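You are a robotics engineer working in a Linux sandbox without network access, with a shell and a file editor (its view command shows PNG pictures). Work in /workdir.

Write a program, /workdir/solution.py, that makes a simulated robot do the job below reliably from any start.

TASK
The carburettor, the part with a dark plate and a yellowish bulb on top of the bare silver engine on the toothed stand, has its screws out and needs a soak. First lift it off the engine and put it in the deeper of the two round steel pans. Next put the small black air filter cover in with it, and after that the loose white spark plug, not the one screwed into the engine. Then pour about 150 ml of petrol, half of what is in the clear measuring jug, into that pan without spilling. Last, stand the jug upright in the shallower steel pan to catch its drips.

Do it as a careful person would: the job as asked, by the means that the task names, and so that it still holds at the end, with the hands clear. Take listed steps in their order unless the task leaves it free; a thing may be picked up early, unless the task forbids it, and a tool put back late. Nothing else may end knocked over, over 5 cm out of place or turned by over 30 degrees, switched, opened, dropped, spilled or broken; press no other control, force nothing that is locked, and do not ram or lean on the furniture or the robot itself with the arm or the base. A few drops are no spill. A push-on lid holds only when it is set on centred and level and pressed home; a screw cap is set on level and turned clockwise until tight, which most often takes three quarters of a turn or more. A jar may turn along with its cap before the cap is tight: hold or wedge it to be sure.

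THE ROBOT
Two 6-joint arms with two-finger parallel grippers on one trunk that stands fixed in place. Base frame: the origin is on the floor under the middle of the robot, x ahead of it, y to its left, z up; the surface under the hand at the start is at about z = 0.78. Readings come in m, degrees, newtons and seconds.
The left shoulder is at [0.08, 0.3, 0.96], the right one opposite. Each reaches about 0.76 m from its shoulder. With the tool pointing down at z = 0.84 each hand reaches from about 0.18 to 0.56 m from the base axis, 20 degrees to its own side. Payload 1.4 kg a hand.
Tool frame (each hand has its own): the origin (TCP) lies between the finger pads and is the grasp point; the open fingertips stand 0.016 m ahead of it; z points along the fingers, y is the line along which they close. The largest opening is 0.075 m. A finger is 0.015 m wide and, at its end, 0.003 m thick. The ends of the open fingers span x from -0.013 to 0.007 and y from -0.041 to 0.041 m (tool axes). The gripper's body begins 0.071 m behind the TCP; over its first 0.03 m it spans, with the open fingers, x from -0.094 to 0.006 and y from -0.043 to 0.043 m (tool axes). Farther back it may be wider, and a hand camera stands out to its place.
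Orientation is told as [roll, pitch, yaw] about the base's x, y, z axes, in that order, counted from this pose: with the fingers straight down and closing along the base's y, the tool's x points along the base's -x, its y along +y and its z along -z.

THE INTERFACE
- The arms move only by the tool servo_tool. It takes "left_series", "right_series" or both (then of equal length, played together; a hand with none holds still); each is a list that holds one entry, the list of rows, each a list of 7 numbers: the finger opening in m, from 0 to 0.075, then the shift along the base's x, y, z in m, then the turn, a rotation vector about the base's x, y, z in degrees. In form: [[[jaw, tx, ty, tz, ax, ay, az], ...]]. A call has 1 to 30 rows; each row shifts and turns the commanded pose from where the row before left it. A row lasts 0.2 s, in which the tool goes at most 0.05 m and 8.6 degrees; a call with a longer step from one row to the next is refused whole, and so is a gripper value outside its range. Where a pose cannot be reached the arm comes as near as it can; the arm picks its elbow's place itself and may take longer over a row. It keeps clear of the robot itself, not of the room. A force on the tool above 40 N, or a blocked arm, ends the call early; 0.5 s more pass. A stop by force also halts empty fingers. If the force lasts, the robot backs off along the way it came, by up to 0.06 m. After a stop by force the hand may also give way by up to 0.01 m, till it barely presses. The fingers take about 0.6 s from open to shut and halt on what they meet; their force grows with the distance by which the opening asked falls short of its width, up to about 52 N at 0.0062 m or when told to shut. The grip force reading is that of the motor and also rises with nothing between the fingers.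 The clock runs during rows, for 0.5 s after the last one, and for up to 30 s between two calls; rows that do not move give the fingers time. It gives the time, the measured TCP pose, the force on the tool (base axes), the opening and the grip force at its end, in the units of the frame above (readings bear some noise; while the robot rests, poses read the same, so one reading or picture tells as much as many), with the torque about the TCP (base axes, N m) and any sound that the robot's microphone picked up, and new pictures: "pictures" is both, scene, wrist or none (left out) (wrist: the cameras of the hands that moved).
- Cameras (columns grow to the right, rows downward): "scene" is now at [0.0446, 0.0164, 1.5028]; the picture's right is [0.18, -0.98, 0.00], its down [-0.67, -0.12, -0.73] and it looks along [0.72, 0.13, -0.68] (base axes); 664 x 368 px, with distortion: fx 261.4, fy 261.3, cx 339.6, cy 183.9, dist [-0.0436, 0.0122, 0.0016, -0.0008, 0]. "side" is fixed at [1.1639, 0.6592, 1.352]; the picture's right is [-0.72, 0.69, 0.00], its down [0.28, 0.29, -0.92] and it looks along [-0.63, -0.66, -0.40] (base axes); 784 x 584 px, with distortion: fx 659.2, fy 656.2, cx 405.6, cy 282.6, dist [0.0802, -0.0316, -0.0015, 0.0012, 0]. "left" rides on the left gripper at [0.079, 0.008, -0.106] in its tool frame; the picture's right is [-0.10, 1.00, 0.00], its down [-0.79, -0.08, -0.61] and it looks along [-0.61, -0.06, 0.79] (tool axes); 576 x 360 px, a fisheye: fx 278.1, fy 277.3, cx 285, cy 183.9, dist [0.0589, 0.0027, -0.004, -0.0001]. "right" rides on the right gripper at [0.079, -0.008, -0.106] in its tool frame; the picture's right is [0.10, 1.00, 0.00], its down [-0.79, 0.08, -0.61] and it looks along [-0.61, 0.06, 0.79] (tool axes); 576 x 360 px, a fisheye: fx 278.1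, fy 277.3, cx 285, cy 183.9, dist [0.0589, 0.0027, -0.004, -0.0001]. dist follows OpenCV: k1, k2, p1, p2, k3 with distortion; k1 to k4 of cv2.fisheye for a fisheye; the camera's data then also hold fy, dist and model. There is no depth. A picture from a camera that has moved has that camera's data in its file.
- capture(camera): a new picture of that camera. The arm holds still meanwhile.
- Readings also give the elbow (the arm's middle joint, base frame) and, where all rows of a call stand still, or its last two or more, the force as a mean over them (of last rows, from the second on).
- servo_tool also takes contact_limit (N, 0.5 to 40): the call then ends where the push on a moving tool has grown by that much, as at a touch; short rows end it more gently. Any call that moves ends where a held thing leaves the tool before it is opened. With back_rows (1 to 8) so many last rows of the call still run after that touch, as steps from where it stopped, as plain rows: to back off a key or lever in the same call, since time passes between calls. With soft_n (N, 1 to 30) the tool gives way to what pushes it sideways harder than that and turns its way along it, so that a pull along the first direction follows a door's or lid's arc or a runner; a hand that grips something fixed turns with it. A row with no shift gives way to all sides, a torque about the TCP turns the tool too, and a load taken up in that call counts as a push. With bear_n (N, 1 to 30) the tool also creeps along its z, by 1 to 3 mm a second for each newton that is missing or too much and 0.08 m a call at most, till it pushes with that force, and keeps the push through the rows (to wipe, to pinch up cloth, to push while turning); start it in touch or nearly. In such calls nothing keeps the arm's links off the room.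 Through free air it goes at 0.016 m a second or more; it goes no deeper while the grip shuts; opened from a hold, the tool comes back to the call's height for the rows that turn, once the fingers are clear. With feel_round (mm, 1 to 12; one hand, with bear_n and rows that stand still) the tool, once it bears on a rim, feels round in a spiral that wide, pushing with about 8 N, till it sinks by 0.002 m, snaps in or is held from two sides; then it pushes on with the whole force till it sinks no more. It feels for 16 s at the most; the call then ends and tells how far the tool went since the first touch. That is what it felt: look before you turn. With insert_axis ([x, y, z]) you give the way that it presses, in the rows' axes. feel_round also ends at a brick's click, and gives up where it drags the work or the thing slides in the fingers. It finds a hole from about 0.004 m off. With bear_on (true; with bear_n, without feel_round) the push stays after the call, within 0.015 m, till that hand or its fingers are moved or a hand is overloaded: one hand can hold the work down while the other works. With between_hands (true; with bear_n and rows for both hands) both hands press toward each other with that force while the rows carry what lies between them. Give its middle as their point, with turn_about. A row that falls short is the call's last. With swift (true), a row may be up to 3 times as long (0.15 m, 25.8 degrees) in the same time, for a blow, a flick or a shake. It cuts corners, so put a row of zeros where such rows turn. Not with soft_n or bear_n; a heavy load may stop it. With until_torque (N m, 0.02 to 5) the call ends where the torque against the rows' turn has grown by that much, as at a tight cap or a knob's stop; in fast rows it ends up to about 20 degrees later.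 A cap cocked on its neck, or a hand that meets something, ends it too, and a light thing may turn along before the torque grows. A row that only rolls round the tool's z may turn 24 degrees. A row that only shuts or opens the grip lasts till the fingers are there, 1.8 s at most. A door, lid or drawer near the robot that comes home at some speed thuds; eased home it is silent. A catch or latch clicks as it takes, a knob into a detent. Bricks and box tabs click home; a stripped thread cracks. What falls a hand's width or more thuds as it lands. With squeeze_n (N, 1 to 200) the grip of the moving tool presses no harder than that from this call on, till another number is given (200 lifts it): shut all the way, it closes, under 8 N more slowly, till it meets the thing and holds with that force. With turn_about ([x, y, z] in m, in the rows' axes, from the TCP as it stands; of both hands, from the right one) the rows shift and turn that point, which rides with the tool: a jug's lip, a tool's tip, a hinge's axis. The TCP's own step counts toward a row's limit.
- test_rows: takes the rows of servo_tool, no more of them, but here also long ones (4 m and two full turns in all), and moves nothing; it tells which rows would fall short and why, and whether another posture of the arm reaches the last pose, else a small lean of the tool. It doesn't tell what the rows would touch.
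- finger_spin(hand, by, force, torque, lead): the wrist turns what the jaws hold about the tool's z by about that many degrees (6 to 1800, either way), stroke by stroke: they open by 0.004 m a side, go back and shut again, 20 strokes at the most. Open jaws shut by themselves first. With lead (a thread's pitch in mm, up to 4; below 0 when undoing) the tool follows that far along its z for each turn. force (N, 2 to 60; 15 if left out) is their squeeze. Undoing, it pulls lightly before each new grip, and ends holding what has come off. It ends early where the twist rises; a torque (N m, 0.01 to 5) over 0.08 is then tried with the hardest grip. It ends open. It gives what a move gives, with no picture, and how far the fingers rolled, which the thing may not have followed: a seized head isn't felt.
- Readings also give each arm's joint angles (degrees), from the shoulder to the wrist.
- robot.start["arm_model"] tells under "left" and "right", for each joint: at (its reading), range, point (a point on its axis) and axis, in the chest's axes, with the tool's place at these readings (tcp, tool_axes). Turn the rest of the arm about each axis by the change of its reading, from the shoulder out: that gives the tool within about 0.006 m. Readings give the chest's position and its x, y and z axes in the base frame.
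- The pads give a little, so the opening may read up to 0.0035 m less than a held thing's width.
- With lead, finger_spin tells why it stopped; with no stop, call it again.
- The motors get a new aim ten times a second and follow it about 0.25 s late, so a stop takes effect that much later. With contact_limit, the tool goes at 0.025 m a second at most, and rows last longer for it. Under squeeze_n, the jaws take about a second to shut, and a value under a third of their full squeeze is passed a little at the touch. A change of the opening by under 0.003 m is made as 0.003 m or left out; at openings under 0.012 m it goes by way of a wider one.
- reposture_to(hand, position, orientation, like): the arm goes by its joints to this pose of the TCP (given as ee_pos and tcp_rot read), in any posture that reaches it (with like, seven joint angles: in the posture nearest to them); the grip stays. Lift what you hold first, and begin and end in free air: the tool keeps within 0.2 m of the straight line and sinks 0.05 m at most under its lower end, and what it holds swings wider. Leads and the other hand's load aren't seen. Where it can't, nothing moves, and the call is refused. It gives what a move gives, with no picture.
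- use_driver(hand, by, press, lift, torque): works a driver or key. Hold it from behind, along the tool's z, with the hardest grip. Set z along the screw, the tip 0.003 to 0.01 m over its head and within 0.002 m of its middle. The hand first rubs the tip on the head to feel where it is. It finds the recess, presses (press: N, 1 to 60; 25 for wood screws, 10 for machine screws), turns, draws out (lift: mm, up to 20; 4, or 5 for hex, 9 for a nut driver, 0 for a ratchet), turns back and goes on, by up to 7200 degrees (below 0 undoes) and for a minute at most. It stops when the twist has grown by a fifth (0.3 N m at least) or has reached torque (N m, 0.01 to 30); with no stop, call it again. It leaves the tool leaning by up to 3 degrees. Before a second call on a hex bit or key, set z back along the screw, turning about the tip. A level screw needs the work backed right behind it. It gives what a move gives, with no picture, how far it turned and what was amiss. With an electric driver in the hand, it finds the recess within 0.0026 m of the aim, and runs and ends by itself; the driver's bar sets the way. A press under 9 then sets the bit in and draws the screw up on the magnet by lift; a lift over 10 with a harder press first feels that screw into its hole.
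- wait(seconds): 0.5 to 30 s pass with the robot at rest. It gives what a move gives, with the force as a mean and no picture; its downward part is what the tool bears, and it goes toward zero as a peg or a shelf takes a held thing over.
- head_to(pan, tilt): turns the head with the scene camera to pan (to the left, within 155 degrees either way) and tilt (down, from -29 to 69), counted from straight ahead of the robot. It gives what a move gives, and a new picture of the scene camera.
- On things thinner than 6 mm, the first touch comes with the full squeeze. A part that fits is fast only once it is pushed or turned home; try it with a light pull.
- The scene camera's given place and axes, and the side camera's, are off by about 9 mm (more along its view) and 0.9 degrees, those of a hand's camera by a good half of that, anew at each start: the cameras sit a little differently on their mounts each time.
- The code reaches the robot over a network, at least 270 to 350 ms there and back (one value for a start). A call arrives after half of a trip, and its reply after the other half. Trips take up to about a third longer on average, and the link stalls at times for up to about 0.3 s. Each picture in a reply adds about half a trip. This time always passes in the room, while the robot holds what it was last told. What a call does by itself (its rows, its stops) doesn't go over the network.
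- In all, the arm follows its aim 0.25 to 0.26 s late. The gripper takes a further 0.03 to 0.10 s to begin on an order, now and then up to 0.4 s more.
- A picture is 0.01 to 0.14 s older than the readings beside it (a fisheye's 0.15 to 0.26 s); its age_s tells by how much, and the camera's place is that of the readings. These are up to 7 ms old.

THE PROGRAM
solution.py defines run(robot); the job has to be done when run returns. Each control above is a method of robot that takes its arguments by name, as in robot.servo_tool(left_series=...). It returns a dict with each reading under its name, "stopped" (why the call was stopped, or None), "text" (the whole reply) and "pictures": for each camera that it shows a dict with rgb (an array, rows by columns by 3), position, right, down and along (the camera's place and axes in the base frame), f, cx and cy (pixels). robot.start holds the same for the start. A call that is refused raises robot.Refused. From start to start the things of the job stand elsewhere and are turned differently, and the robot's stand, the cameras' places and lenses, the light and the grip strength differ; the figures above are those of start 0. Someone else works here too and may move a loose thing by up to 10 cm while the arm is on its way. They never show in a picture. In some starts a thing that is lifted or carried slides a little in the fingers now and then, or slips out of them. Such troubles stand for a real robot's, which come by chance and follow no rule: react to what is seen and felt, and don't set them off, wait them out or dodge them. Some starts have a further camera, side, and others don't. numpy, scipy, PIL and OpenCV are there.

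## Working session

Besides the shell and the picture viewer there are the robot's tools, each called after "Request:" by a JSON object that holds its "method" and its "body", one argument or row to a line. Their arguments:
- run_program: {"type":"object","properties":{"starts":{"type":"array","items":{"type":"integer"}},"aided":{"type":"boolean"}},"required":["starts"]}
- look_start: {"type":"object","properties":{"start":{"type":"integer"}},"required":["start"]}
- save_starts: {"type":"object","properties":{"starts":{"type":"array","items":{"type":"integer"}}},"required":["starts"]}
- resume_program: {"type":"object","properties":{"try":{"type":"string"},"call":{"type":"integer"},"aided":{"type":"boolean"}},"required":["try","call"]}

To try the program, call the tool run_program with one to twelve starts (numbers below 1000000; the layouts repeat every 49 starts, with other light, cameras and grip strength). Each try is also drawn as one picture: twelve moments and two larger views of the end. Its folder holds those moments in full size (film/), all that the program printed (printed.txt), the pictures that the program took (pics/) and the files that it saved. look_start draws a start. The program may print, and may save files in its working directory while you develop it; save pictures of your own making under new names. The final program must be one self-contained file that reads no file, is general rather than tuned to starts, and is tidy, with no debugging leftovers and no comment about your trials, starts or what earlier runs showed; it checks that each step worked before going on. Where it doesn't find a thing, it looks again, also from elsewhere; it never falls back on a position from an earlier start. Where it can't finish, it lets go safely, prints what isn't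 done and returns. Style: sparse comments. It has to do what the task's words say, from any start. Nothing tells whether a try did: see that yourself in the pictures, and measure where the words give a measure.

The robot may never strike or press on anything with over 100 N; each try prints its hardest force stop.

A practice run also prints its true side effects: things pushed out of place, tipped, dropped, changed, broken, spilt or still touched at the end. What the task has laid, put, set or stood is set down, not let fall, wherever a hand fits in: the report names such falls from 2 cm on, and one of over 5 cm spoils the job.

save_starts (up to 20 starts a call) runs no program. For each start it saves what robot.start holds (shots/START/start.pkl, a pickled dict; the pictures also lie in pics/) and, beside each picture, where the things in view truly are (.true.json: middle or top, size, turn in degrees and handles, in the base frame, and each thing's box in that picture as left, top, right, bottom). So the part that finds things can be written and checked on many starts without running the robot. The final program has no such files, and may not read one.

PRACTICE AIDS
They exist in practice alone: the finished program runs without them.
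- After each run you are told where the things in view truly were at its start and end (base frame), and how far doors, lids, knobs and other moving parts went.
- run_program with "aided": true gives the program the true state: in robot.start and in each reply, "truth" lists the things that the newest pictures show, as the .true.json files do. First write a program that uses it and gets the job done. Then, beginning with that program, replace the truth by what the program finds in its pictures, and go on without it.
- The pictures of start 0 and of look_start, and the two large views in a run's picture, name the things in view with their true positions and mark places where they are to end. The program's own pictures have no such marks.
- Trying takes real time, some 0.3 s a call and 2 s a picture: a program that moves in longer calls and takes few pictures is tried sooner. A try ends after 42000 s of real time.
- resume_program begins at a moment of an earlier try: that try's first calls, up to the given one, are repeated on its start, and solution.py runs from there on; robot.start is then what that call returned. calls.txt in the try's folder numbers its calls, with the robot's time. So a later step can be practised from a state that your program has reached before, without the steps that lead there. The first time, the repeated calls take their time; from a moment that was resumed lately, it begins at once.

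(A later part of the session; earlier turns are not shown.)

```bash
cd /workdir && cat src/a_geom.py src/b_calib.py
```

```text
import copy
import functools
import itertools
import math
from collections import namedtuple

import cv2
import numpy as np
from scipy import ndimage, optimize
from scipy.sparse import csgraph
from scipy.spatial import ConvexHull
from scipy.spatial.transform import Rotation

UP = np.array([0.0, 0.0, 1.0])
DOWN_POSE = np.diag([-1.0, 1.0, -1.0])


def unit(v):
    v = np.asarray(v, float)
    return v / max(np.linalg.norm(v), 1e-12)


def rot(vec):
    return cv2.Rodrigues(np.asarray(vec, float).reshape(3, 1))[0]


def rotvec(R):
    return Rotation.from_matrix(R).as_rotvec()


def rot_z(deg):
    return rot(UP * math.radians(deg))


def heading(deg):
    return np.array([math.cos(math.radians(deg)), math.sin(math.radians(deg)), 0.0])


def bearing(v):
    return math.degrees(math.atan2(v[1], v[0]))


def wrap(deg, period=360.0):
    return (deg + period / 2) % period - period / 2


def pose(R=np.eye(3), p=(0, 0, 0)):
    T = np.eye(4)
    T[:3, :3], T[:3, 3] = R, p
    return T


def inv(T):
    return pose(T[:3, :3].T, -T[:3, :3].T @ T[:3, 3])


def apply(T, pts):
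    return np.asarray(pts, float) @ T[:3, :3].T + T[:3, 3]


def shifted(T, d):
    return pose(T[:3, :3], T[:3, 3] + d)


def blend(A, B, s):
    return pose(rot(s * rotvec(B[:3, :3] @ A[:3, :3].T)) @ A[:3, :3], A[:3, 3] + s * (B[:3, 3] - A[:3, 3]))


def gap(A, B):
    """Distance (m) and angle (degrees) between two poses."""
    return (float(np.linalg.norm(A[:3, 3] - B[:3, 3])),
            math.degrees(np.linalg.norm(rotvec(B[:3, :3] @ A[:3, :3].T))))


def line(A, B, step=0.012, turn=3.0):
    far, angle = gap(A, B)
    n = max(1, math.ceil(max(far / step, angle / turn)))
    return np.array([blend(A, B, (i + 1) / n) for i in range(n)])


def tool_axes(azimuth, lean=0.0, roll=0.0):
    """Fingers lean from straight down towards the azimuth, then roll about themselves."""
    return rot_z(azimuth) @ rot([0, -math.radians(lean), 0]) @ DOWN_POSE @ rot_z(roll)


def turns(axis, angles):
    """Rotations about one axis by an array of angles."""
    x, y, z = axis
    K = np.array([[0, -z, y], [z, 0, -x], [-y, x, 0]])
    angles = np.asarray(angles)[..., None, None]
    return np.eye(3) + np.sin(angles) * K + (1 - np.cos(angles)) * (K @ K)


def angle_about(axis, a, b):
    return np.arctan2(np.cross(a, b) @ axis, b @ a - (a @ axis) * (b @ axis))


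class Kinematics:
    """One arm's chain, from the model that the robot reports. Takes single values or arrays of them."""

    JOINTS = [0, 1, 3, 4, 5, 6]

    def __init__(self, model, chest):
        j = self.JOINTS
        self.at = np.radians(model["at"])[j]
        self.low, self.high = np.radians(model["range"])[j].T
        self.points = apply(chest, np.array(model["point"])[j])
        self.axes = np.array([unit(a) for a in np.array(model["axis"])[j] @ chest[:3, :3].T])
        axes = Rotation.from_matrix(np.array(model["tool_axes"]).T).as_matrix()
        self.home = chest @ pose(axes, model["tcp"])
        wrist = self.points[4] + self.axes[4] * ((self.points[5] - self.points[4]) @ self.axes[4])
        self.points[4] = wrist
        self.wrist = apply(inv(self.home), wrist)
        self.out = np.cross(self.axes[1], UP)
        links = np.diff(self.points[1:5], axis=0)
        self.lengths = np.hypot(links @ self.out, links[:, 2])
        self.slopes = np.arctan2(links @ self.out, links[:, 2])

    def frames(self, q):
        """The tool's pose, and each joint's place and the turn of the link after it."""
        q = np.asarray(q, float)
        R, t = np.eye(3), np.zeros(q.shape[:-1] + (3,))
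        points, links = [], []
        for i in range(6):
            points.append(R @ self.points[i] + t)
            R = R @ turns(self.axes[i], q[..., i] - self.at[i])
            links.append(R)
            t = points[i] - R @ self.points[i]
        T = np.zeros(q.shape[:-1] + (4, 4))
        T[..., :3, :3], T[..., :3, 3], T[..., 3, 3] = R @ self.home[:3, :3], R @ self.home[:3, 3] + t, 1
        return T, points, links

    def forward(self, q):
        return self.frames(q)[0]

    def solve(self, T):
        """Joint angles with the elbow up; NaN where the arm is too short."""
        R = T[..., :3, :3]
        wrist = R @ self.wrist + T[..., :3, 3] - self.points[0]
        swing = angle_about(self.axes[0], self.out, wrist)
        back = turns(self.axes[0], -swing)
        wrist = (back @ wrist[..., None])[..., 0] + self.points[0] - self.points[1]
        R = back @ R
        hand = np.arctan2(R[..., 2] @ self.out, R[..., 2, 2]) % (2 * np.pi)
        a, b, c = self.lengths
        r, z = wrist @ self.out - c * np.sin(hand), wrist[..., 2] - c * np.cos(hand)
        with np.errstate(invalid="ignore"):
            bend = np.arccos((r * r + z * z - a * a - b * b) / (2 * a * b))
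        upper = np.arctan2(r, z) - np.arctan2(b * np.sin(bend), a + b * np.cos(bend))
        pitch = np.stack([upper, upper + bend, hand], -1) - self.slopes % (2 * np.pi)
        pitch[..., 0] = (pitch[..., 0] + np.pi) % (2 * np.pi) - np.pi
        R = turns(self.axes[1], -pitch[..., 2]) @ R
        yaw = angle_about(self.axes[4], self.home[:3, 2], R[..., 2])
        roll = angle_about(self.axes[5], self.home[:3, 0], (turns(self.axes[4], -yaw) @ R)[..., 0])
        return self.at + np.stack([swing, pitch[..., 0], pitch[..., 1] - pitch[..., 0],
                                   pitch[..., 2] - pitch[..., 1], yaw, roll], -1)

    def room(self, q):
        """Degrees left to the nearest joint limit, the stretched elbow counting as one."""
        bend = q[..., 2] - self.at[2] + self.slopes[1] - self.slopes[0]
        left = np.minimum(np.minimum(q - self.low, self.high - q).min(-1), bend - math.radians(14))
        return np.degrees(np.nan_to_num(left, nan=-1.0))


class View:
    """A picture with its camera; pose maps camera axes (right, down, along) to the base frame."""

    def __init__(self, picture):
        self.rgb = np.asarray(picture["rgb"], np.uint8)
        self.h, self.w = self.rgb.shape[:2]
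        axes = np.array([picture["right"], picture["down"], picture["along"]]).T
        self.pose = pose(Rotation.from_matrix(axes).as_matrix(), picture["position"])
        self.told = self.pose.copy()
        self.f = np.array([picture["f"], picture.get("fy", picture["f"])])
        self.c = np.array([picture["cx"], picture["cy"]])
        self.dist = np.r_[np.asarray(picture.get("dist", []), float), np.zeros(5)][:5]
        self.fisheye = picture.get("model") == "fisheye"
        self.balls = ()

    @property
    def eye(self):
        return self.pose[:3, 3]

    def _bend(self, x, y):
        k1, k2, p1, p2, k3 = self.dist
        r2 = np.minimum(x * x + y * y, 4.0)
        g = 1 + r2 * (k1 + r2 * (k2 + r2 * k3))
        return x * g + 2 * p1 * x * y + p2 * (r2 + 2 * x * x), y * g + p1 * (r2 + 2 * y * y) + 2 * p2 * x * y

    def _swell(self, a):
        k, a2 = self.dist, a * a
        return 1 + a2 * (k[0] + a2 * (k[1] + a2 * (k[2] + a2 * k[3])))

    def pixels(self, local):
        x, y, z = local[..., 0], local[..., 1], local[..., 2]
        if self.fisheye:
            r = np.maximum(np.hypot(x, y), 1e-9)
            a = np.minimum(np.arctan2(r, z), 1.6)
            s = a * self._swell(a) / r
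            x, y = x * s, y * s
        else:
            z = np.maximum(z, 1e-4)
            x, y = self._bend(x / z, y / z)
        return np.stack([x, y], -1) * self.f + self.c

    def project(self, pts, T=None):
        T = self.pose if T is None else T
        return self.pixels((np.asarray(pts, float) - T[:3, 3]) @ T[:3, :3])

    def local_rays(self, px):
        d = (np.asarray(px, float) - self.c) / self.f
        u, v = d[..., 0], d[..., 1]
        if self.fisheye:
            r = np.maximum(np.hypot(u, v), 1e-9)
            a = r
            for _ in range(8):
                a = r / self._swell(a)
            return np.stack([u * np.sin(a) / r, v * np.sin(a) / r, np.cos(a)], -1)
        x, y = u, v
        for _ in range(10):
            bx, by = self._bend(x, y)
            x, y = x + u - bx, y + v - by
        rays = np.stack([x, y, np.ones_like(x)], -1)
        return rays / np.linalg.norm(rays, axis=-1, keepdims=True)

    def rays(self, px):
        return self.local_rays(px) @ self.pose[:3, :3].T

    def at_height(self, px, z):
        d = self.rays(px)
        return self.eye + d * ((z - self.eye[2]) / np.minimum(d[..., 2], -1e-3))[..., None]

    def clear(self):
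        """Mask of the pixels that the arms leave free."""
        mask = np.ones((self.h, self.w), np.uint8)
        for centre, radius in self.balls:
            depth = (centre - self.eye) @ self.pose[:3, 2]
            if depth > 0.1:
                cv2.circle(mask, self.project(centre).astype(int).tolist(), int(self.f[0] * radius / depth) + 2, 0, -1)
        return mask

    def inside(self, px, margin=2):
        return ((px[..., 0] > margin) & (px[..., 0] < self.w - 1 - margin)
                & (px[..., 1] > margin) & (px[..., 1] < self.h - 1 - margin))
from a_geom import *
BENCH = 0.78
JAW = 0.075
SIDES = ("left", "right")
TIP_APEX = np.array([[0.0062, -0.0390, 0.016], [0.0062, 0.0390, 0.016]])


def twist(x):
    return pose(rot(x[:3]), x[3:6])


def sample(image, px, mode=cv2.INTER_LINEAR):
    px = np.asarray(px, np.float32)
    flat = px if px.ndim == 3 else px.reshape(1, -1, 2)
    out = cv2.remap(image, flat[..., 0], flat[..., 1], mode, borderMode=cv2.BORDER_REPLICATE)
    return out.reshape(px.shape[:-1] + image.shape[2:])


def texture(image, valid, fine=1.0, coarse=5.0):
    """Band-passed brightness and warmth, of equal contrast in light and shade."""
    log = np.log(image.astype(np.float32) + 12)
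    w = valid.astype(np.float32)
    both = np.dstack([log.mean(2), 1.5 * (log[..., 0] - log[..., 2])]) * w[..., None]

    def blur(s):
        return cv2.GaussianBlur(both, (0, 0), s) / np.maximum(cv2.GaussianBlur(w, (0, 0), s), 1e-3)[..., None]

    band = (blur(fine) - blur(coarse)) * w[..., None]
    return band / (np.sqrt(cv2.GaussianBlur((band ** 2).sum(2), (0, 0), coarse)) + 0.01)[..., None]


def peak_offset(a, b, c):
    return (a - c) / min(2 * (a + c - 2 * b), -1e-9)


def finger_outline(opening):
    """Points of the two fingers and of the gripper's body, in tool axes."""
    parts = []
    for s in (-1, 1):
        y = opening / 2
        parts.append([[x, s * (y + dy), z] for x, dy, z in (
            (0.007, 0, 0.016), (-0.002, 0, 0.016), (0.007, 0.003, 0.016), (-0.013, 0, 0.0), (0.007, 0.008, -0.012),
            (-0.050, 0, -0.055), (0.007, 0, -0.062), (0.007, 0.024, -0.043), (0.007, 0.027, -0.068),
            (-0.050, 0.027, -0.068), (0.007, 0.0, -0.080))])
    parts.append([[x, y, z] for x in (-0.094, 0.007) for y in (-0.043, 0, 0.043) for z in (-0.062, -0.10)])
    return [np.array(p) for p in parts]


def filled(corners):
    """Corners and points on the lines between them."""
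    a, b = np.triu_indices(len(corners), 1)
    return np.vstack([corners] + [corners[a] + s * (corners[b] - corners[a]) for s in (0.2, 0.4, 0.6, 0.8)])


class Shot(View):
    """A hand camera's picture with the readings it was taken at."""

    def __init__(self, picture, side, q, read, opening):
        super().__init__(picture)
        self.side, self.q, self.read, self.opening = side, q, read, opening
        self.own = np.zeros(6)
        self.links = None
        self.hidden = []
        self.tool = read

    def clear(self, grow=4):
        """Mask of the pixels that the gripper, and what it holds, leave free."""
        mask = np.ones((self.h, self.w), np.uint8)
        for part in [filled(part) for part in finger_outline(self.opening)] + self.hidden:
            px = self.project(apply(self.tool, part))
            cv2.fillConvexPoly(mask, cv2.convexHull(np.round(px).astype(np.int32)), 0)
        cols, rows = np.meshgrid(np.arange(self.w), np.arange(self.h))
        mask[np.hypot(cols - self.c[0], rows - self.c[1]) > 1.14 * self.f[0]] = 0
        return cv2.erode(mask, np.ones((2 * grow + 1,) * 2, np.uint8))

    def from_tool(self):
        """The same picture, placed in the tool's axes."""
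        view = copy.copy(self)
        view.pose, view.tool, view.hidden = inv(self.tool) @ self.pose, np.eye(4), []
        return view


class Calibration:
    """Finds where the cameras and fingers truly are, by matching the bench's grain between the cameras."""

    HEAD_SIGMA = np.r_[np.radians([0.5] * 3), 0.006, 0.006, 0.010]
    # joint zeros, arm foot, camera mount, give of the joints under load
    ARM_SIGMA = np.r_[np.radians([0.3, 0.4, 0.4, 3.0, 2.5, 2.0]), 0.03, 0.03, 0.03,
                      np.radians([0.7] * 3), 0.004, 0.004, 0.005, np.radians([0.4, 0.3, 0.4])]
    OWN_SIGMA = np.r_[np.radians([0.2] * 3), [0.0007] * 3]

    def __init__(self, chains, overview):
        self.chains, self.overview = chains, overview
        self.head = np.zeros(6)
        self.arm = {s: np.zeros(len(self.ARM_SIGMA)) for s in SIDES}
        self.shots = {s: [] for s in SIDES}
        self.mount, self.tips, self.maps = {}, {}, {}

    def slip(self, side, q, x):
        """How far each joint truly stands from its reading."""
        chain = self.chains[side]
        T, points, links = chain.frames(q)
        out = links[0] @ chain.out
        slip = np.zeros(np.shape(q)) + x[:6]
        for k, arm in enumerate((0.4, 0.3, 0.2)):
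            slip[..., k + 1] += x[15 + k] * ((T[..., :3, 3] - points[k + 1]) * out).sum(-1) / arm
        return slip

    def true_frames(self, side, q, x=None):
        x = self.arm[side] if x is None else x
        T, points, links = self.chains[side].frames(q + self.slip(side, q, x))
        T[..., :3, 3] += x[6:9]
        return T, [p + x[6:9] for p in points], links

    def true_tool(self, side, q, x=None):
        return self.true_frames(side, q, x)[0]

    def tool_at(self, side, q, read):
        return self.true_tool(side, q) @ inv(self.chains[side].forward(q)) @ read

    def joints_for(self, side, T):
        """Joint readings at which the tool truly stands at T."""
        T, x = np.array(T), self.arm[side]
        T[..., :3, 3] -= x[6:9]
        q = self.chains[side].solve(T)
        return q - self.slip(side, q - x[:6], x)

    def place(self, view):
        if isinstance(view, Shot):
            self.mount.setdefault(view.side, inv(view.read) @ view.told)
            view.tool = self.tool_at(view.side, view.q, view.read) @ twist(view.own)
            view.pose = view.tool @ self.mount[view.side] @ twist(self.arm[view.side][9:15])
        else:
            view.pose = view.told @ twist(self.head)
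        return view

    def bench_map(self, cell):
        if cell not in self.maps:
            xs, ys = np.arange(0.15, 1.2, cell), np.arange(-1.0, 1.0, cell)
            grid = np.dstack(np.meshgrid(xs, ys, indexing="ij") + (np.full((len(xs), len(ys)), BENCH),))
            px = self.place(self.overview).project(grid)
            valid = self.overview.inside(px)
            self.maps[cell] = grid, px, valid, texture(sample(self.overview.rgb, px, cv2.INTER_CUBIC), valid)
        return self.maps[cell]

    def link(self, shot, cell, reach, half=12):
        """Pairs spots of the bench in a hand's picture with the head camera's rays to them."""
        grid, head_px, known, chart = self.bench_map(cell)
        self.place(shot)
        i0, j0 = np.maximum((shot.eye[:2] - 0.55 - grid[0, 0, :2]) / cell, 0).astype(int)
        box = np.s_[i0:i0 + int(1.1 / cell), j0:j0 + int(1.1 / cell)]
        grid, head_px, known, chart = grid[box], head_px[box], known[box], chart[box]
        px = shot.project(grid)
        away = np.linalg.norm(grid - shot.eye, axis=-1)
        valid = (shot.inside(px) & (away < min(0.65, 4 * (shot.eye[2] - BENCH)))
                 & (sample(shot.clear(10), px, cv2.INTER_NEAREST) > 0))
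        seen = texture(sample(cv2.GaussianBlur(shot.rgb, (0, 0), 0.7), px), valid)
        whole = cv2.blur((valid & known).astype(np.float32), (2 * half + 1,) * 2) > 0.9
        r = int(reach / cell)
        m = half + r
        here, there = [], []
        for i in range(m, valid.shape[0] - m, half - 2):
            for j in range(m, valid.shape[1] - m, half - 2):
                if not whole[i, j]:
                    continue
                fit = cv2.matchTemplate(chart[i - m:i + m + 1, j - m:j + m + 1],
                                        seen[i - half:i + half + 1, j - half:j + half + 1], cv2.TM_CCORR_NORMED)
                _, best, _, (b, a) = cv2.minMaxLoc(fit)
                if best > 0.5 and 0 < a < 2 * r and 0 < b < 2 * r:
                    here.append(px[i, j])
                    there.append([j + b - r + peak_offset(*fit[a, b - 1:b + 2]),
                                  i + a - r + peak_offset(*fit[a - 1:a + 2, b])])
        shot.links = None
        if len(here) >= 12:
            keep = np.unique(np.linspace(0, len(here) - 1, 160).astype(int))
            where = np.array(there)[keep, ::-1].T
            there = np.stack([ndimage.map_coordinates(head_px[..., k], where, order=1) for k in (0, 1)], -1)
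            shot.links = self.overview.local_rays(there), np.array(here)[keep]

    def misfit(self, shot, camera, head):
        rays, px = shot.links
        rays = rays @ head[:3, :3].T
        spots = head[:3, 3] + rays * ((BENCH - head[2, 3]) / rays[:, 2:])
        return shot.project(spots, camera) - px

    def find_tips(self, side):
        shots = [s for s in self.shots[side] if s.opening > JAW - 0.001]
        grey = np.median([s.rgb.mean(2) for s in shots], 0).astype(np.float32)
        found = []
        for x, y in shots[0].project(TIP_APEX, self.mount[side]).astype(int):
            patch = cv2.resize(grey[y - 30:y + 42, x - 36:x + 36], None, fx=4, fy=4, interpolation=cv2.INTER_CUBIC)
            dark = np.percentile(patch[-40:], 15)
            light = np.median(patch[:120])
            for _ in range(2):
                labels = ndimage.label(ndimage.binary_opening(patch < (dark + light) / 2, np.ones((5, 5))))[0]
                rows, cols = np.nonzero(labels == np.bincount(labels[-8][labels[-8] > 0], minlength=2).argmax())
                if len(rows) < 500 or rows.min() < 24:
                    return
                top = rows.min()
                col = cols[rows < top + 6].mean()
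                light = np.median(patch[top - 22:top - 10, max(int(col) - 16, 0):int(col) + 16])
            found.append([x - 36 + (col + 0.5) / 4 - 0.5, y - 30 + top / 4 - 0.5])
        self.tips[side] = np.array(found)

    def adjust(self, sides, scales, free_head=True):
        shots = {s: [v for v in self.shots[s] if v.links is not None] for s in sides}
        slack = {v: inv(self.chains[s].forward(v.q)) @ v.read for s in sides for v in shots[s]}
        n = len(self.ARM_SIGMA)

        def residuals(z, scale):
            head = self.overview.told @ twist(z[:6] * self.HEAD_SIGMA if free_head else self.head)
            out = [z]
            for k, s in enumerate(sides):
                x = z[6 + k * n:6 + (k + 1) * n] * self.ARM_SIGMA
                mount = self.mount[s] @ twist(x[9:15])
                chain = self.chains[s]
                out.append((self.true_tool(s, chain.at, x) - chain.home)[:3, 3] / 0.002)
                for v in shots[s]:
                    e = self.misfit(v, self.true_tool(s, v.q, x) @ slack[v] @ mount, head)
                    e2 = (e ** 2).sum(1, keepdims=True) / scale ** 2 + 1e-9
                    out.append((e * np.sqrt(np.log1p(e2) / e2)).ravel() * 0.4 / max(1.0, scale / 2))
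                if s in self.tips:
                    out.append((self.shots[s][0].project(TIP_APEX, mount) - self.tips[s]).ravel() / 0.4)
            return np.concatenate(out)

        z = np.concatenate([self.head / self.HEAD_SIGMA] + [self.arm[s] / self.ARM_SIGMA for s in sides])
        for scale in scales:
            z = optimize.least_squares(residuals, z, args=(scale,), method="lm", max_nfev=8 * len(z), ftol=1e-4).x
        if free_head:
            self.head = z[:6] * self.HEAD_SIGMA
            self.maps = {}
        for k, s in enumerate(sides):
            self.arm[s] = z[6 + k * n:6 + (k + 1) * n] * self.ARM_SIGMA

    def refine(self, shot, give=1.0):
        """Adds what the arm's model leaves over for one picture. Gives the number of spots that agree."""
        shot.own = np.zeros(6)
        self.place(shot)
        if shot.links is None:
            return 0
        tool, mount, head = shot.tool, inv(shot.tool) @ shot.pose, self.place(self.overview).pose

        def residuals(z, scale):
            e = self.misfit(shot, tool @ twist(z * self.OWN_SIGMA * give) @ mount, head)
            e2 = (e ** 2).sum(1, keepdims=True) / scale ** 2 + 1e-9
            return np.r_[z, (e * np.sqrt(np.log1p(e2) / e2)).ravel() * 0.7]

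        z = np.zeros(6)
        for scale in (3.0, 1.0):
            z = optimize.least_squares(residuals, z, args=(scale,), method="lm").x
        shot.own = z * self.OWN_SIGMA * give
        good = int((np.linalg.norm(self.misfit(shot, self.place(shot).pose, head), axis=1) < 1.2).sum())
        if good < 15:
            shot.own = np.zeros(6)
            self.place(shot)
        return good

    def solve(self):
        """Fits both arms and the head to the pictures so far. Gives each arm's count of well matched pictures."""
        for side in SIDES:
            for shot in self.shots[side]:
                shot.own = np.zeros(6)
                self.link(shot, 0.004, 0.07, half=10)
            self.find_tips(side)
            self.adjust([side], (25, 10, 4), free_head=False)
        for cell, reach, scales in ((0.003, 0.024, (4, 2)), (0.002, 0.010, (1.5,))):
            for side in SIDES:
                for shot in self.shots[side]:
                    self.link(shot, cell, reach)
            self.adjust(SIDES, scales)
        return {side: sum(self.refine(shot) > 40 for shot in self.shots[side]) for side in SIDES}

    def learn(self, shots):
        """Improves one arm's model with further pictures."""
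        side = shots[0].side
        for shot in shots:
            self.link(shot, 0.002, 0.016)
        good = [shot for shot in shots if self.refine(shot, give=4.0) > 35]
        if good:
            self.shots[side] = self.shots[side][:6] + (self.shots[side][6:] + good)[-18:]
            self.adjust([side], (4, 1.5), free_head=False)
        for shot in shots:
            self.refine(shot)
```

```bash
cd /workdir && cat src/c_arm.py src/d_plan.py
```

```text
from b_calib import *


class Trouble(Exception):
    """A step that went wrong."""


# pose: of the thing in the tool's axes; origin: the tool's pose when it was taken
Load = namedtuple("Load", "name points pose origin")


class Rig:
    """The robot, its newest readings and its calibration."""

    def __init__(self, robot):
        self.robot = robot
        self.now = start = robot.start
        chest = pose(np.array(start["chest axes"]).T, start["chest position"])
        chains = {s: Kinematics(start["arm_model"][s], chest) for s in SIDES}
        self.cal = Calibration(chains, None)
        self.arms = self.left, self.right = Arm(self, "left"), Arm(self, "right")

    def call(self, name, **args):
        try:
            reply = getattr(self.robot, name)(**args)
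        except self.robot.Refused as refusal:
            raise Trouble(str(refusal)) from refusal
        if "left_ee_pos" in reply:
            self.now = reply
        return reply


class Arm:
    """Moves one hand to true poses. Rows shift the command, so the sag already taken up stays taken up."""

    def __init__(self, rig, side):
        self.rig, self.side, self.cal = rig, side, rig.cal
        self.chain = rig.cal.chains[side]
        self.jaw = min(self.width, JAW)
        self.load = None

    def reading(self, name):
        return self.rig.now[f"{self.side}_{name}"]

    @property
    def q(self):
        return np.radians(self.reading("joint angles"))[Kinematics.JOINTS]

    @property
    def width(self):
        return self.reading("width")

    @property
    def empty(self):
        return self.width < 0.0015

    @property
    def held(self):
        return apply(self.load.pose, self.load.points) if self.load else None

    @property
    def read(self):
        return pose(Rotation.from_euler("xyz", self.reading("tcp_rot"), degrees=True).as_matrix() @ DOWN_POSE,
                    self.reading("ee_pos"))

    @property
    def tool(self):
        return self.cal.tool_at(self.side, self.q, self.read)

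    @property
    def foot(self):
        return self.chain.points[0]

    def rows(self, start, stops, step, turn):
        rows = []
        for stop in stops:
            far, angle = gap(start, stop)
            n = max(1, math.ceil(max(far / step, angle / turn)))
            move = np.r_[stop[:3, 3] - start[:3, 3], np.degrees(rotvec(stop[:3, :3] @ start[:3, :3].T))] / n
            rows += [[self.jaw] + move.tolist()] * n
            start = stop
        return rows

    def send(self, rows, **options):
        """Plays rows. Tells whether all of them were within reach."""
        for i in range(0, len(rows), 30):
            reply = self.rig.call("servo_tool", **{f"{self.side}_series": [rows[i:i + 30]]}, **options)
            if reply["stopped"]:
                raise Trouble(reply["stopped"])
            if self.load and self.empty:
                raise Trouble("it slipped out of the fingers")
            if any("out of reach" in key for key in reply):
                return False
        return True

    def play(self, path, step=0.035, turn=6.0):
        """Follows a list of joint readings."""
        return self.send(self.rows(self.read, self.chain.forward(path), step, turn))

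    def follow(self, poses, step=0.012, turn=4.0):
        """Follows a list of true poses."""
        path = self.cal.joints_for(self.side, poses)
        if np.isnan(path).any():
            raise Trouble("out of reach")
        return self.play(path, step, turn)

    def slide(self, T, step=0.012):
        return self.follow(line(self.tool, T), step)

    def settle(self, T, budget=0.025):
        """Works off what sag and friction leave. The budget (m) keeps a blocked arm from being wound up."""
        for _ in range(4):
            here, read = self.tool, self.read
            far, angle = gap(here, T)
            if far < 0.0015 and angle < 0.6 or budget < 0.001:
                break
            gain = min(0.9, budget / (far + 1e-6))
            budget -= gain * far
            self.send(self.rows(read, [blend(here, T, gain) @ inv(here) @ read], 0.01, 3.0))

    def grip(self, opening):
        self.jaw = float(np.clip(opening, 0.0, JAW))
        self.load = None
        self.send([[self.jaw] + [0.0] * 6] * 2)

    def shoot(self):
        picture = self.rig.call("capture", camera=self.side)["pictures"][self.side]
        shot = self.cal.place(Shot(picture, self.side, self.q, self.read, self.width))
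        if self.load:
            shot.hidden = [self.held]
        return shot
from c_arm import *


def hand_balls(opening):
    """The gripper and its camera as balls (x, y, z, radius) in tool axes."""
    balls = []
    for s in (-1, 1):
        balls += [(x, s * (opening / 2 + r), z, r) for x, z, r in (
            (0.005, 0.014, 0.002), (-0.001, 0.014, 0.002), (0.004, 0.003, 0.003), (-0.009, 0.002, 0.003),
            (0.002, -0.009, 0.005), (-0.018, -0.012, 0.005), (0.0, -0.023, 0.008), (-0.030, -0.028, 0.007),
            (-0.003, -0.041, 0.012), (-0.025, -0.046, 0.011), (-0.050, -0.048, 0.009), (-0.005, -0.060, 0.015),
            (-0.035, -0.062, 0.014), (-0.062, -0.063, 0.013), (-0.085, -0.064, 0.012))]
    balls += [(x, y, -0.084, 0.018) for x in (-0.010, -0.044, -0.078) for y in (-0.028, 0.0, 0.028)]
    balls += [(-0.044, 0, z, 0.035) for z in (-0.115, -0.145, -0.175)]
    balls += [(x, 0, -0.114, 0.011) for x in (0.0, 0.02, 0.04, 0.06)] + [(0.085, 0, -0.114, 0.022)]
    return np.array(balls)


def arm_balls(arm, q, opening=None):
    """Centres and radii of the balls of the hand, a held thing and the arm, for an array of joint readings."""
    T, points, links = arm.cal.true_frames(arm.side, q)
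    balls = hand_balls(arm.jaw if opening is None else opening)
    if arm.load:
        balls = np.vstack([balls, np.c_[arm.held, np.zeros(len(arm.load.points))]])
    centres = balls[:, :3] @ np.swapaxes(T[:, :3, :3], 1, 2) + T[:, None, :3, 3]
    outward = links[3] @ (arm.chain.axes[4] * np.sign(arm.chain.axes[4] @ arm.chain.out))
    elbow, bend, wrist = points[2:5]
    rest = [wrist + 0.06 * outward, bend + 0.02 * outward] + [bend + s * (elbow - bend) for s in np.linspace(0, 1, 6)]
    radii = np.r_[balls[:, 3], 0.043, 0.043, 0.047, 0.04, 0.04, 0.04, 0.045, 0.055]
    return np.concatenate([centres, np.stack(rest, 1)], 1), radii


def box_distance(p, low, high):
    d = np.maximum(np.asarray(low) - p, p - np.asarray(high))
    return np.linalg.norm(np.maximum(d, 0), axis=-1) + np.minimum(d.max(-1), 0)


def solid_distance(solid, p):
    """Signed distance from points to a box or a rod, or to a prism, a drum or a flared wall along z."""
    kind, a, b = solid[:3]
    if kind == "box":
        return box_distance(p, a, b)
    if kind == "prism":
        run = np.roll(a, -1, 0) - a
        out = np.c_[run[:, 1], -run[:, 0]] / np.linalg.norm(run, axis=1)[:, None]
        side = (p[..., :2] @ out.T - (a * out).sum(1)).max(-1)
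        return box_distance(np.stack([side, p[..., 2]], -1), (-1, b[0]), (0, b[1]))
    if kind != "rod":
        p = np.stack([np.hypot(p[..., 0], p[..., 1]), p[..., 2]], -1)
    if kind == "drum":
        return box_distance(p, (-a, b[0]), (a, b[1]))
    p, run = p - a, np.subtract(b, a)
    p = p - np.clip(p @ run / (run @ run), 0, 1)[..., None] * run + 1e-9
    far = np.linalg.norm(p, axis=-1)
    return far - (far / np.linalg.norm(p / solid[3], axis=-1) if np.ndim(solid[3]) else solid[3])


class World:
    """What the arms must keep clear of: each entry is a pose and solids in that pose's axes."""

    def __init__(self):
        self.edge = 0.15
        self.things = {
            "bench": (np.eye(4), [("box", (0.15, -2, 0), (3, 2, BENCH))]),
            "trunk": (np.eye(4), [("box", (-0.2, -0.42, 0.7), (0.152, 0.42, 0.91)), ("drum", 0.04, (0.8, 1.6))])}

    def distance(self, points, skip=()):
        best = np.full(points.shape[:-1], 1.0)
        for name, (T, solids) in self.things.items():
            if name not in skip:
                local = apply(inv(T), points)
                for solid in solids:
                    best = np.minimum(best, solid_distance(solid, local))
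        return best

    def relief(self, centre, half, cell):
        """Heights of the things' tops on a square grid."""
        u = np.arange(-half, half + cell / 2, cell)
        points = np.dstack(np.meshgrid(u, u, indexing="ij") + (np.full((len(u),) * 2, 0.12),)) + centre
        for _ in range(40):
            points[..., 2] -= np.maximum(self.distance(points), 0)
        return points[..., 2]

    def clearance(self, arm, q, opening=None, skip=()):
        """Least gap for each row of joint readings; -1 where they are out of range."""
        q = np.atleast_2d(q)
        ok = arm.chain.room(q) > 0
        gaps = np.full(len(q), -1.0)
        if ok.any():
            centres, radii = arm_balls(arm, q[ok], opening)
            gaps[ok] = (self.distance(centres, skip) - radii).min(1)
        return gaps

    def stopovers(self, arm, ends, count, rng):
        """Random postures on the way between two others."""
        swings = [bearing(T[:3, 3] - arm.foot) for T in arm.chain.forward(ends)]
        share = rng.uniform(-0.15, 1.15, count)
        swing = swings[0] + share * (swings[1] - swings[0]) + rng.normal(0, 6, count)
        far, high = rng.uniform(0.16, 0.55, count), BENCH + 0.06 + 0.38 * rng.random(count) ** 1.7
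        q = arm.chain.solve(np.array([pose(tool_axes(s, lean), arm.foot * (1, 1, 0) + heading(s) * r + UP * z)
                                      for s, r, z, lean in zip(swing, far, high, rng.uniform(-10, 55, count))]))
        share = np.clip(share + rng.normal(0, 0.4, count), 0, 1)[:, None]
        q[:, 4:] = (ends[0] + share * (ends[1] - ends[0]))[:, 4:]
        near = ends[rng.integers(2, size=count // 8)] + rng.normal(0, 0.13, (count // 8, 6))
        return np.vstack([q, near])

    def route(self, arm, goal, margin=0.03):
        """Joint readings that lead the arm round the things to the goal, or None. A load is kept low."""
        ends = np.array([np.clip(arm.q, arm.chain.low + 0.01, arm.chain.high - 0.01), goal])
        weights = np.array([0.4, 0.4, 0.35, 0.22, 0.18, 0.08])
        end_gaps = np.minimum(self.clearance(arm, ends), margin) - 0.002

        def leg(a, b):
            n = max(1, math.ceil(np.linalg.norm((b - a) * weights) / 0.015))
            return a + (b - a) * np.arange(1, n + 1)[:, None] / n

        def free(qs):
            near = np.linalg.norm((qs[:, None] - ends) * weights, axis=-1)
            return self.clearance(arm, qs) >= np.minimum((end_gaps + 0.15 * near).min(1), margin)

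        if arm.chain.room(ends[1]) <= 0:
            return None
        if free(leg(*ends)).all():
            return leg(*ends)
        rng = np.random.default_rng(0)
        for count in (1500, 3000):
            nodes = self.stopovers(arm, ends, count, rng)
            nodes = np.vstack([ends, nodes[free(nodes) & (arm.chain.room(nodes) > 4)]])
            span = np.linalg.norm((nodes[:, None] - nodes) * weights, axis=-1)
            x, _, z = arm.chain.forward(nodes)[:, :3, 3].T
            toll = 1 + bool(arm.load) * (150 * (z - BENCH) ** 2 + 200 * np.maximum(self.edge + 0.03 - x, 0))
            close = span <= np.sort(span, 1)[:, min(20, len(nodes) - 1), None]
            cost = (close | close.T) * (span + 0.01) * (toll + toll[:, None])
            known = set()
            for _ in range(300):
                before = csgraph.dijkstra(cost, indices=0, return_predecessors=True)[1]
                if before[1] < 0:
                    break
                stops = [1]
                while stops[0]:
                    stops.insert(0, before[stops[0]])
                for a, b in set(zip(stops, stops[1:])) - known:
                    if free(leg(nodes[a], nodes[b])).all():
                        known.add((a, b))
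                    else:
                        cost[a, b] = cost[b, a] = 0
                if known.issuperset(zip(stops, stops[1:])):
                    path = []
                    while len(stops) > 1:
                        k = max(k for k in range(1, len(stops)) if (k <= 2 or not arm.load)
                                and free(leg(*nodes[stops][[0, k]])).all())
                        path += list(leg(*nodes[stops][[0, k]])) + [nodes[stops[k]]]
                        stops = stops[k:]
                    return np.array(path[:-1])
        return None

    def choose(self, arm, options, opening=None, touch=(), room=4, least=0.002):
        """Of (cost, poses, result), the cheapest that the arm can do. It may come right up to what it may touch."""
        best = (np.inf, None)
        if options:
            q = arm.cal.joints_for(arm.side, [poses for _, poses, _ in options])
            rooms = arm.chain.room(q).min(1)
            costs = np.array([cost for cost, _, _ in options]) + 0.5 * np.maximum(0, 20 - rooms)
            others = set(self.things) - set(touch)
            for k in np.argsort(costs):
                if costs[k] > best[0]:
                    break
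                if rooms[k] > room and self.clearance(arm, q[k], opening, others).min() > -0.001:
                    free = self.clearance(arm, q[k], opening, touch).min()
                    cost = costs[k] + 400 * max(0, least + 0.018 - free)
                    if free > least and cost < best[0]:
                        best = (cost, options[k][2])
        return best[1]


def aimed(point, far, azimuth, lean, roll=0.0):
    """The tool's pose from which its camera sees the point just past the fingertips."""
    R = tool_axes(azimuth, lean, roll)
    return pose(R, point - R @ (np.array([0.08, 0, -0.106]) + far * np.array([-0.39, 0, 0.92])))


def back(T, far):
    return T @ pose(p=(0, 0, -far))
```

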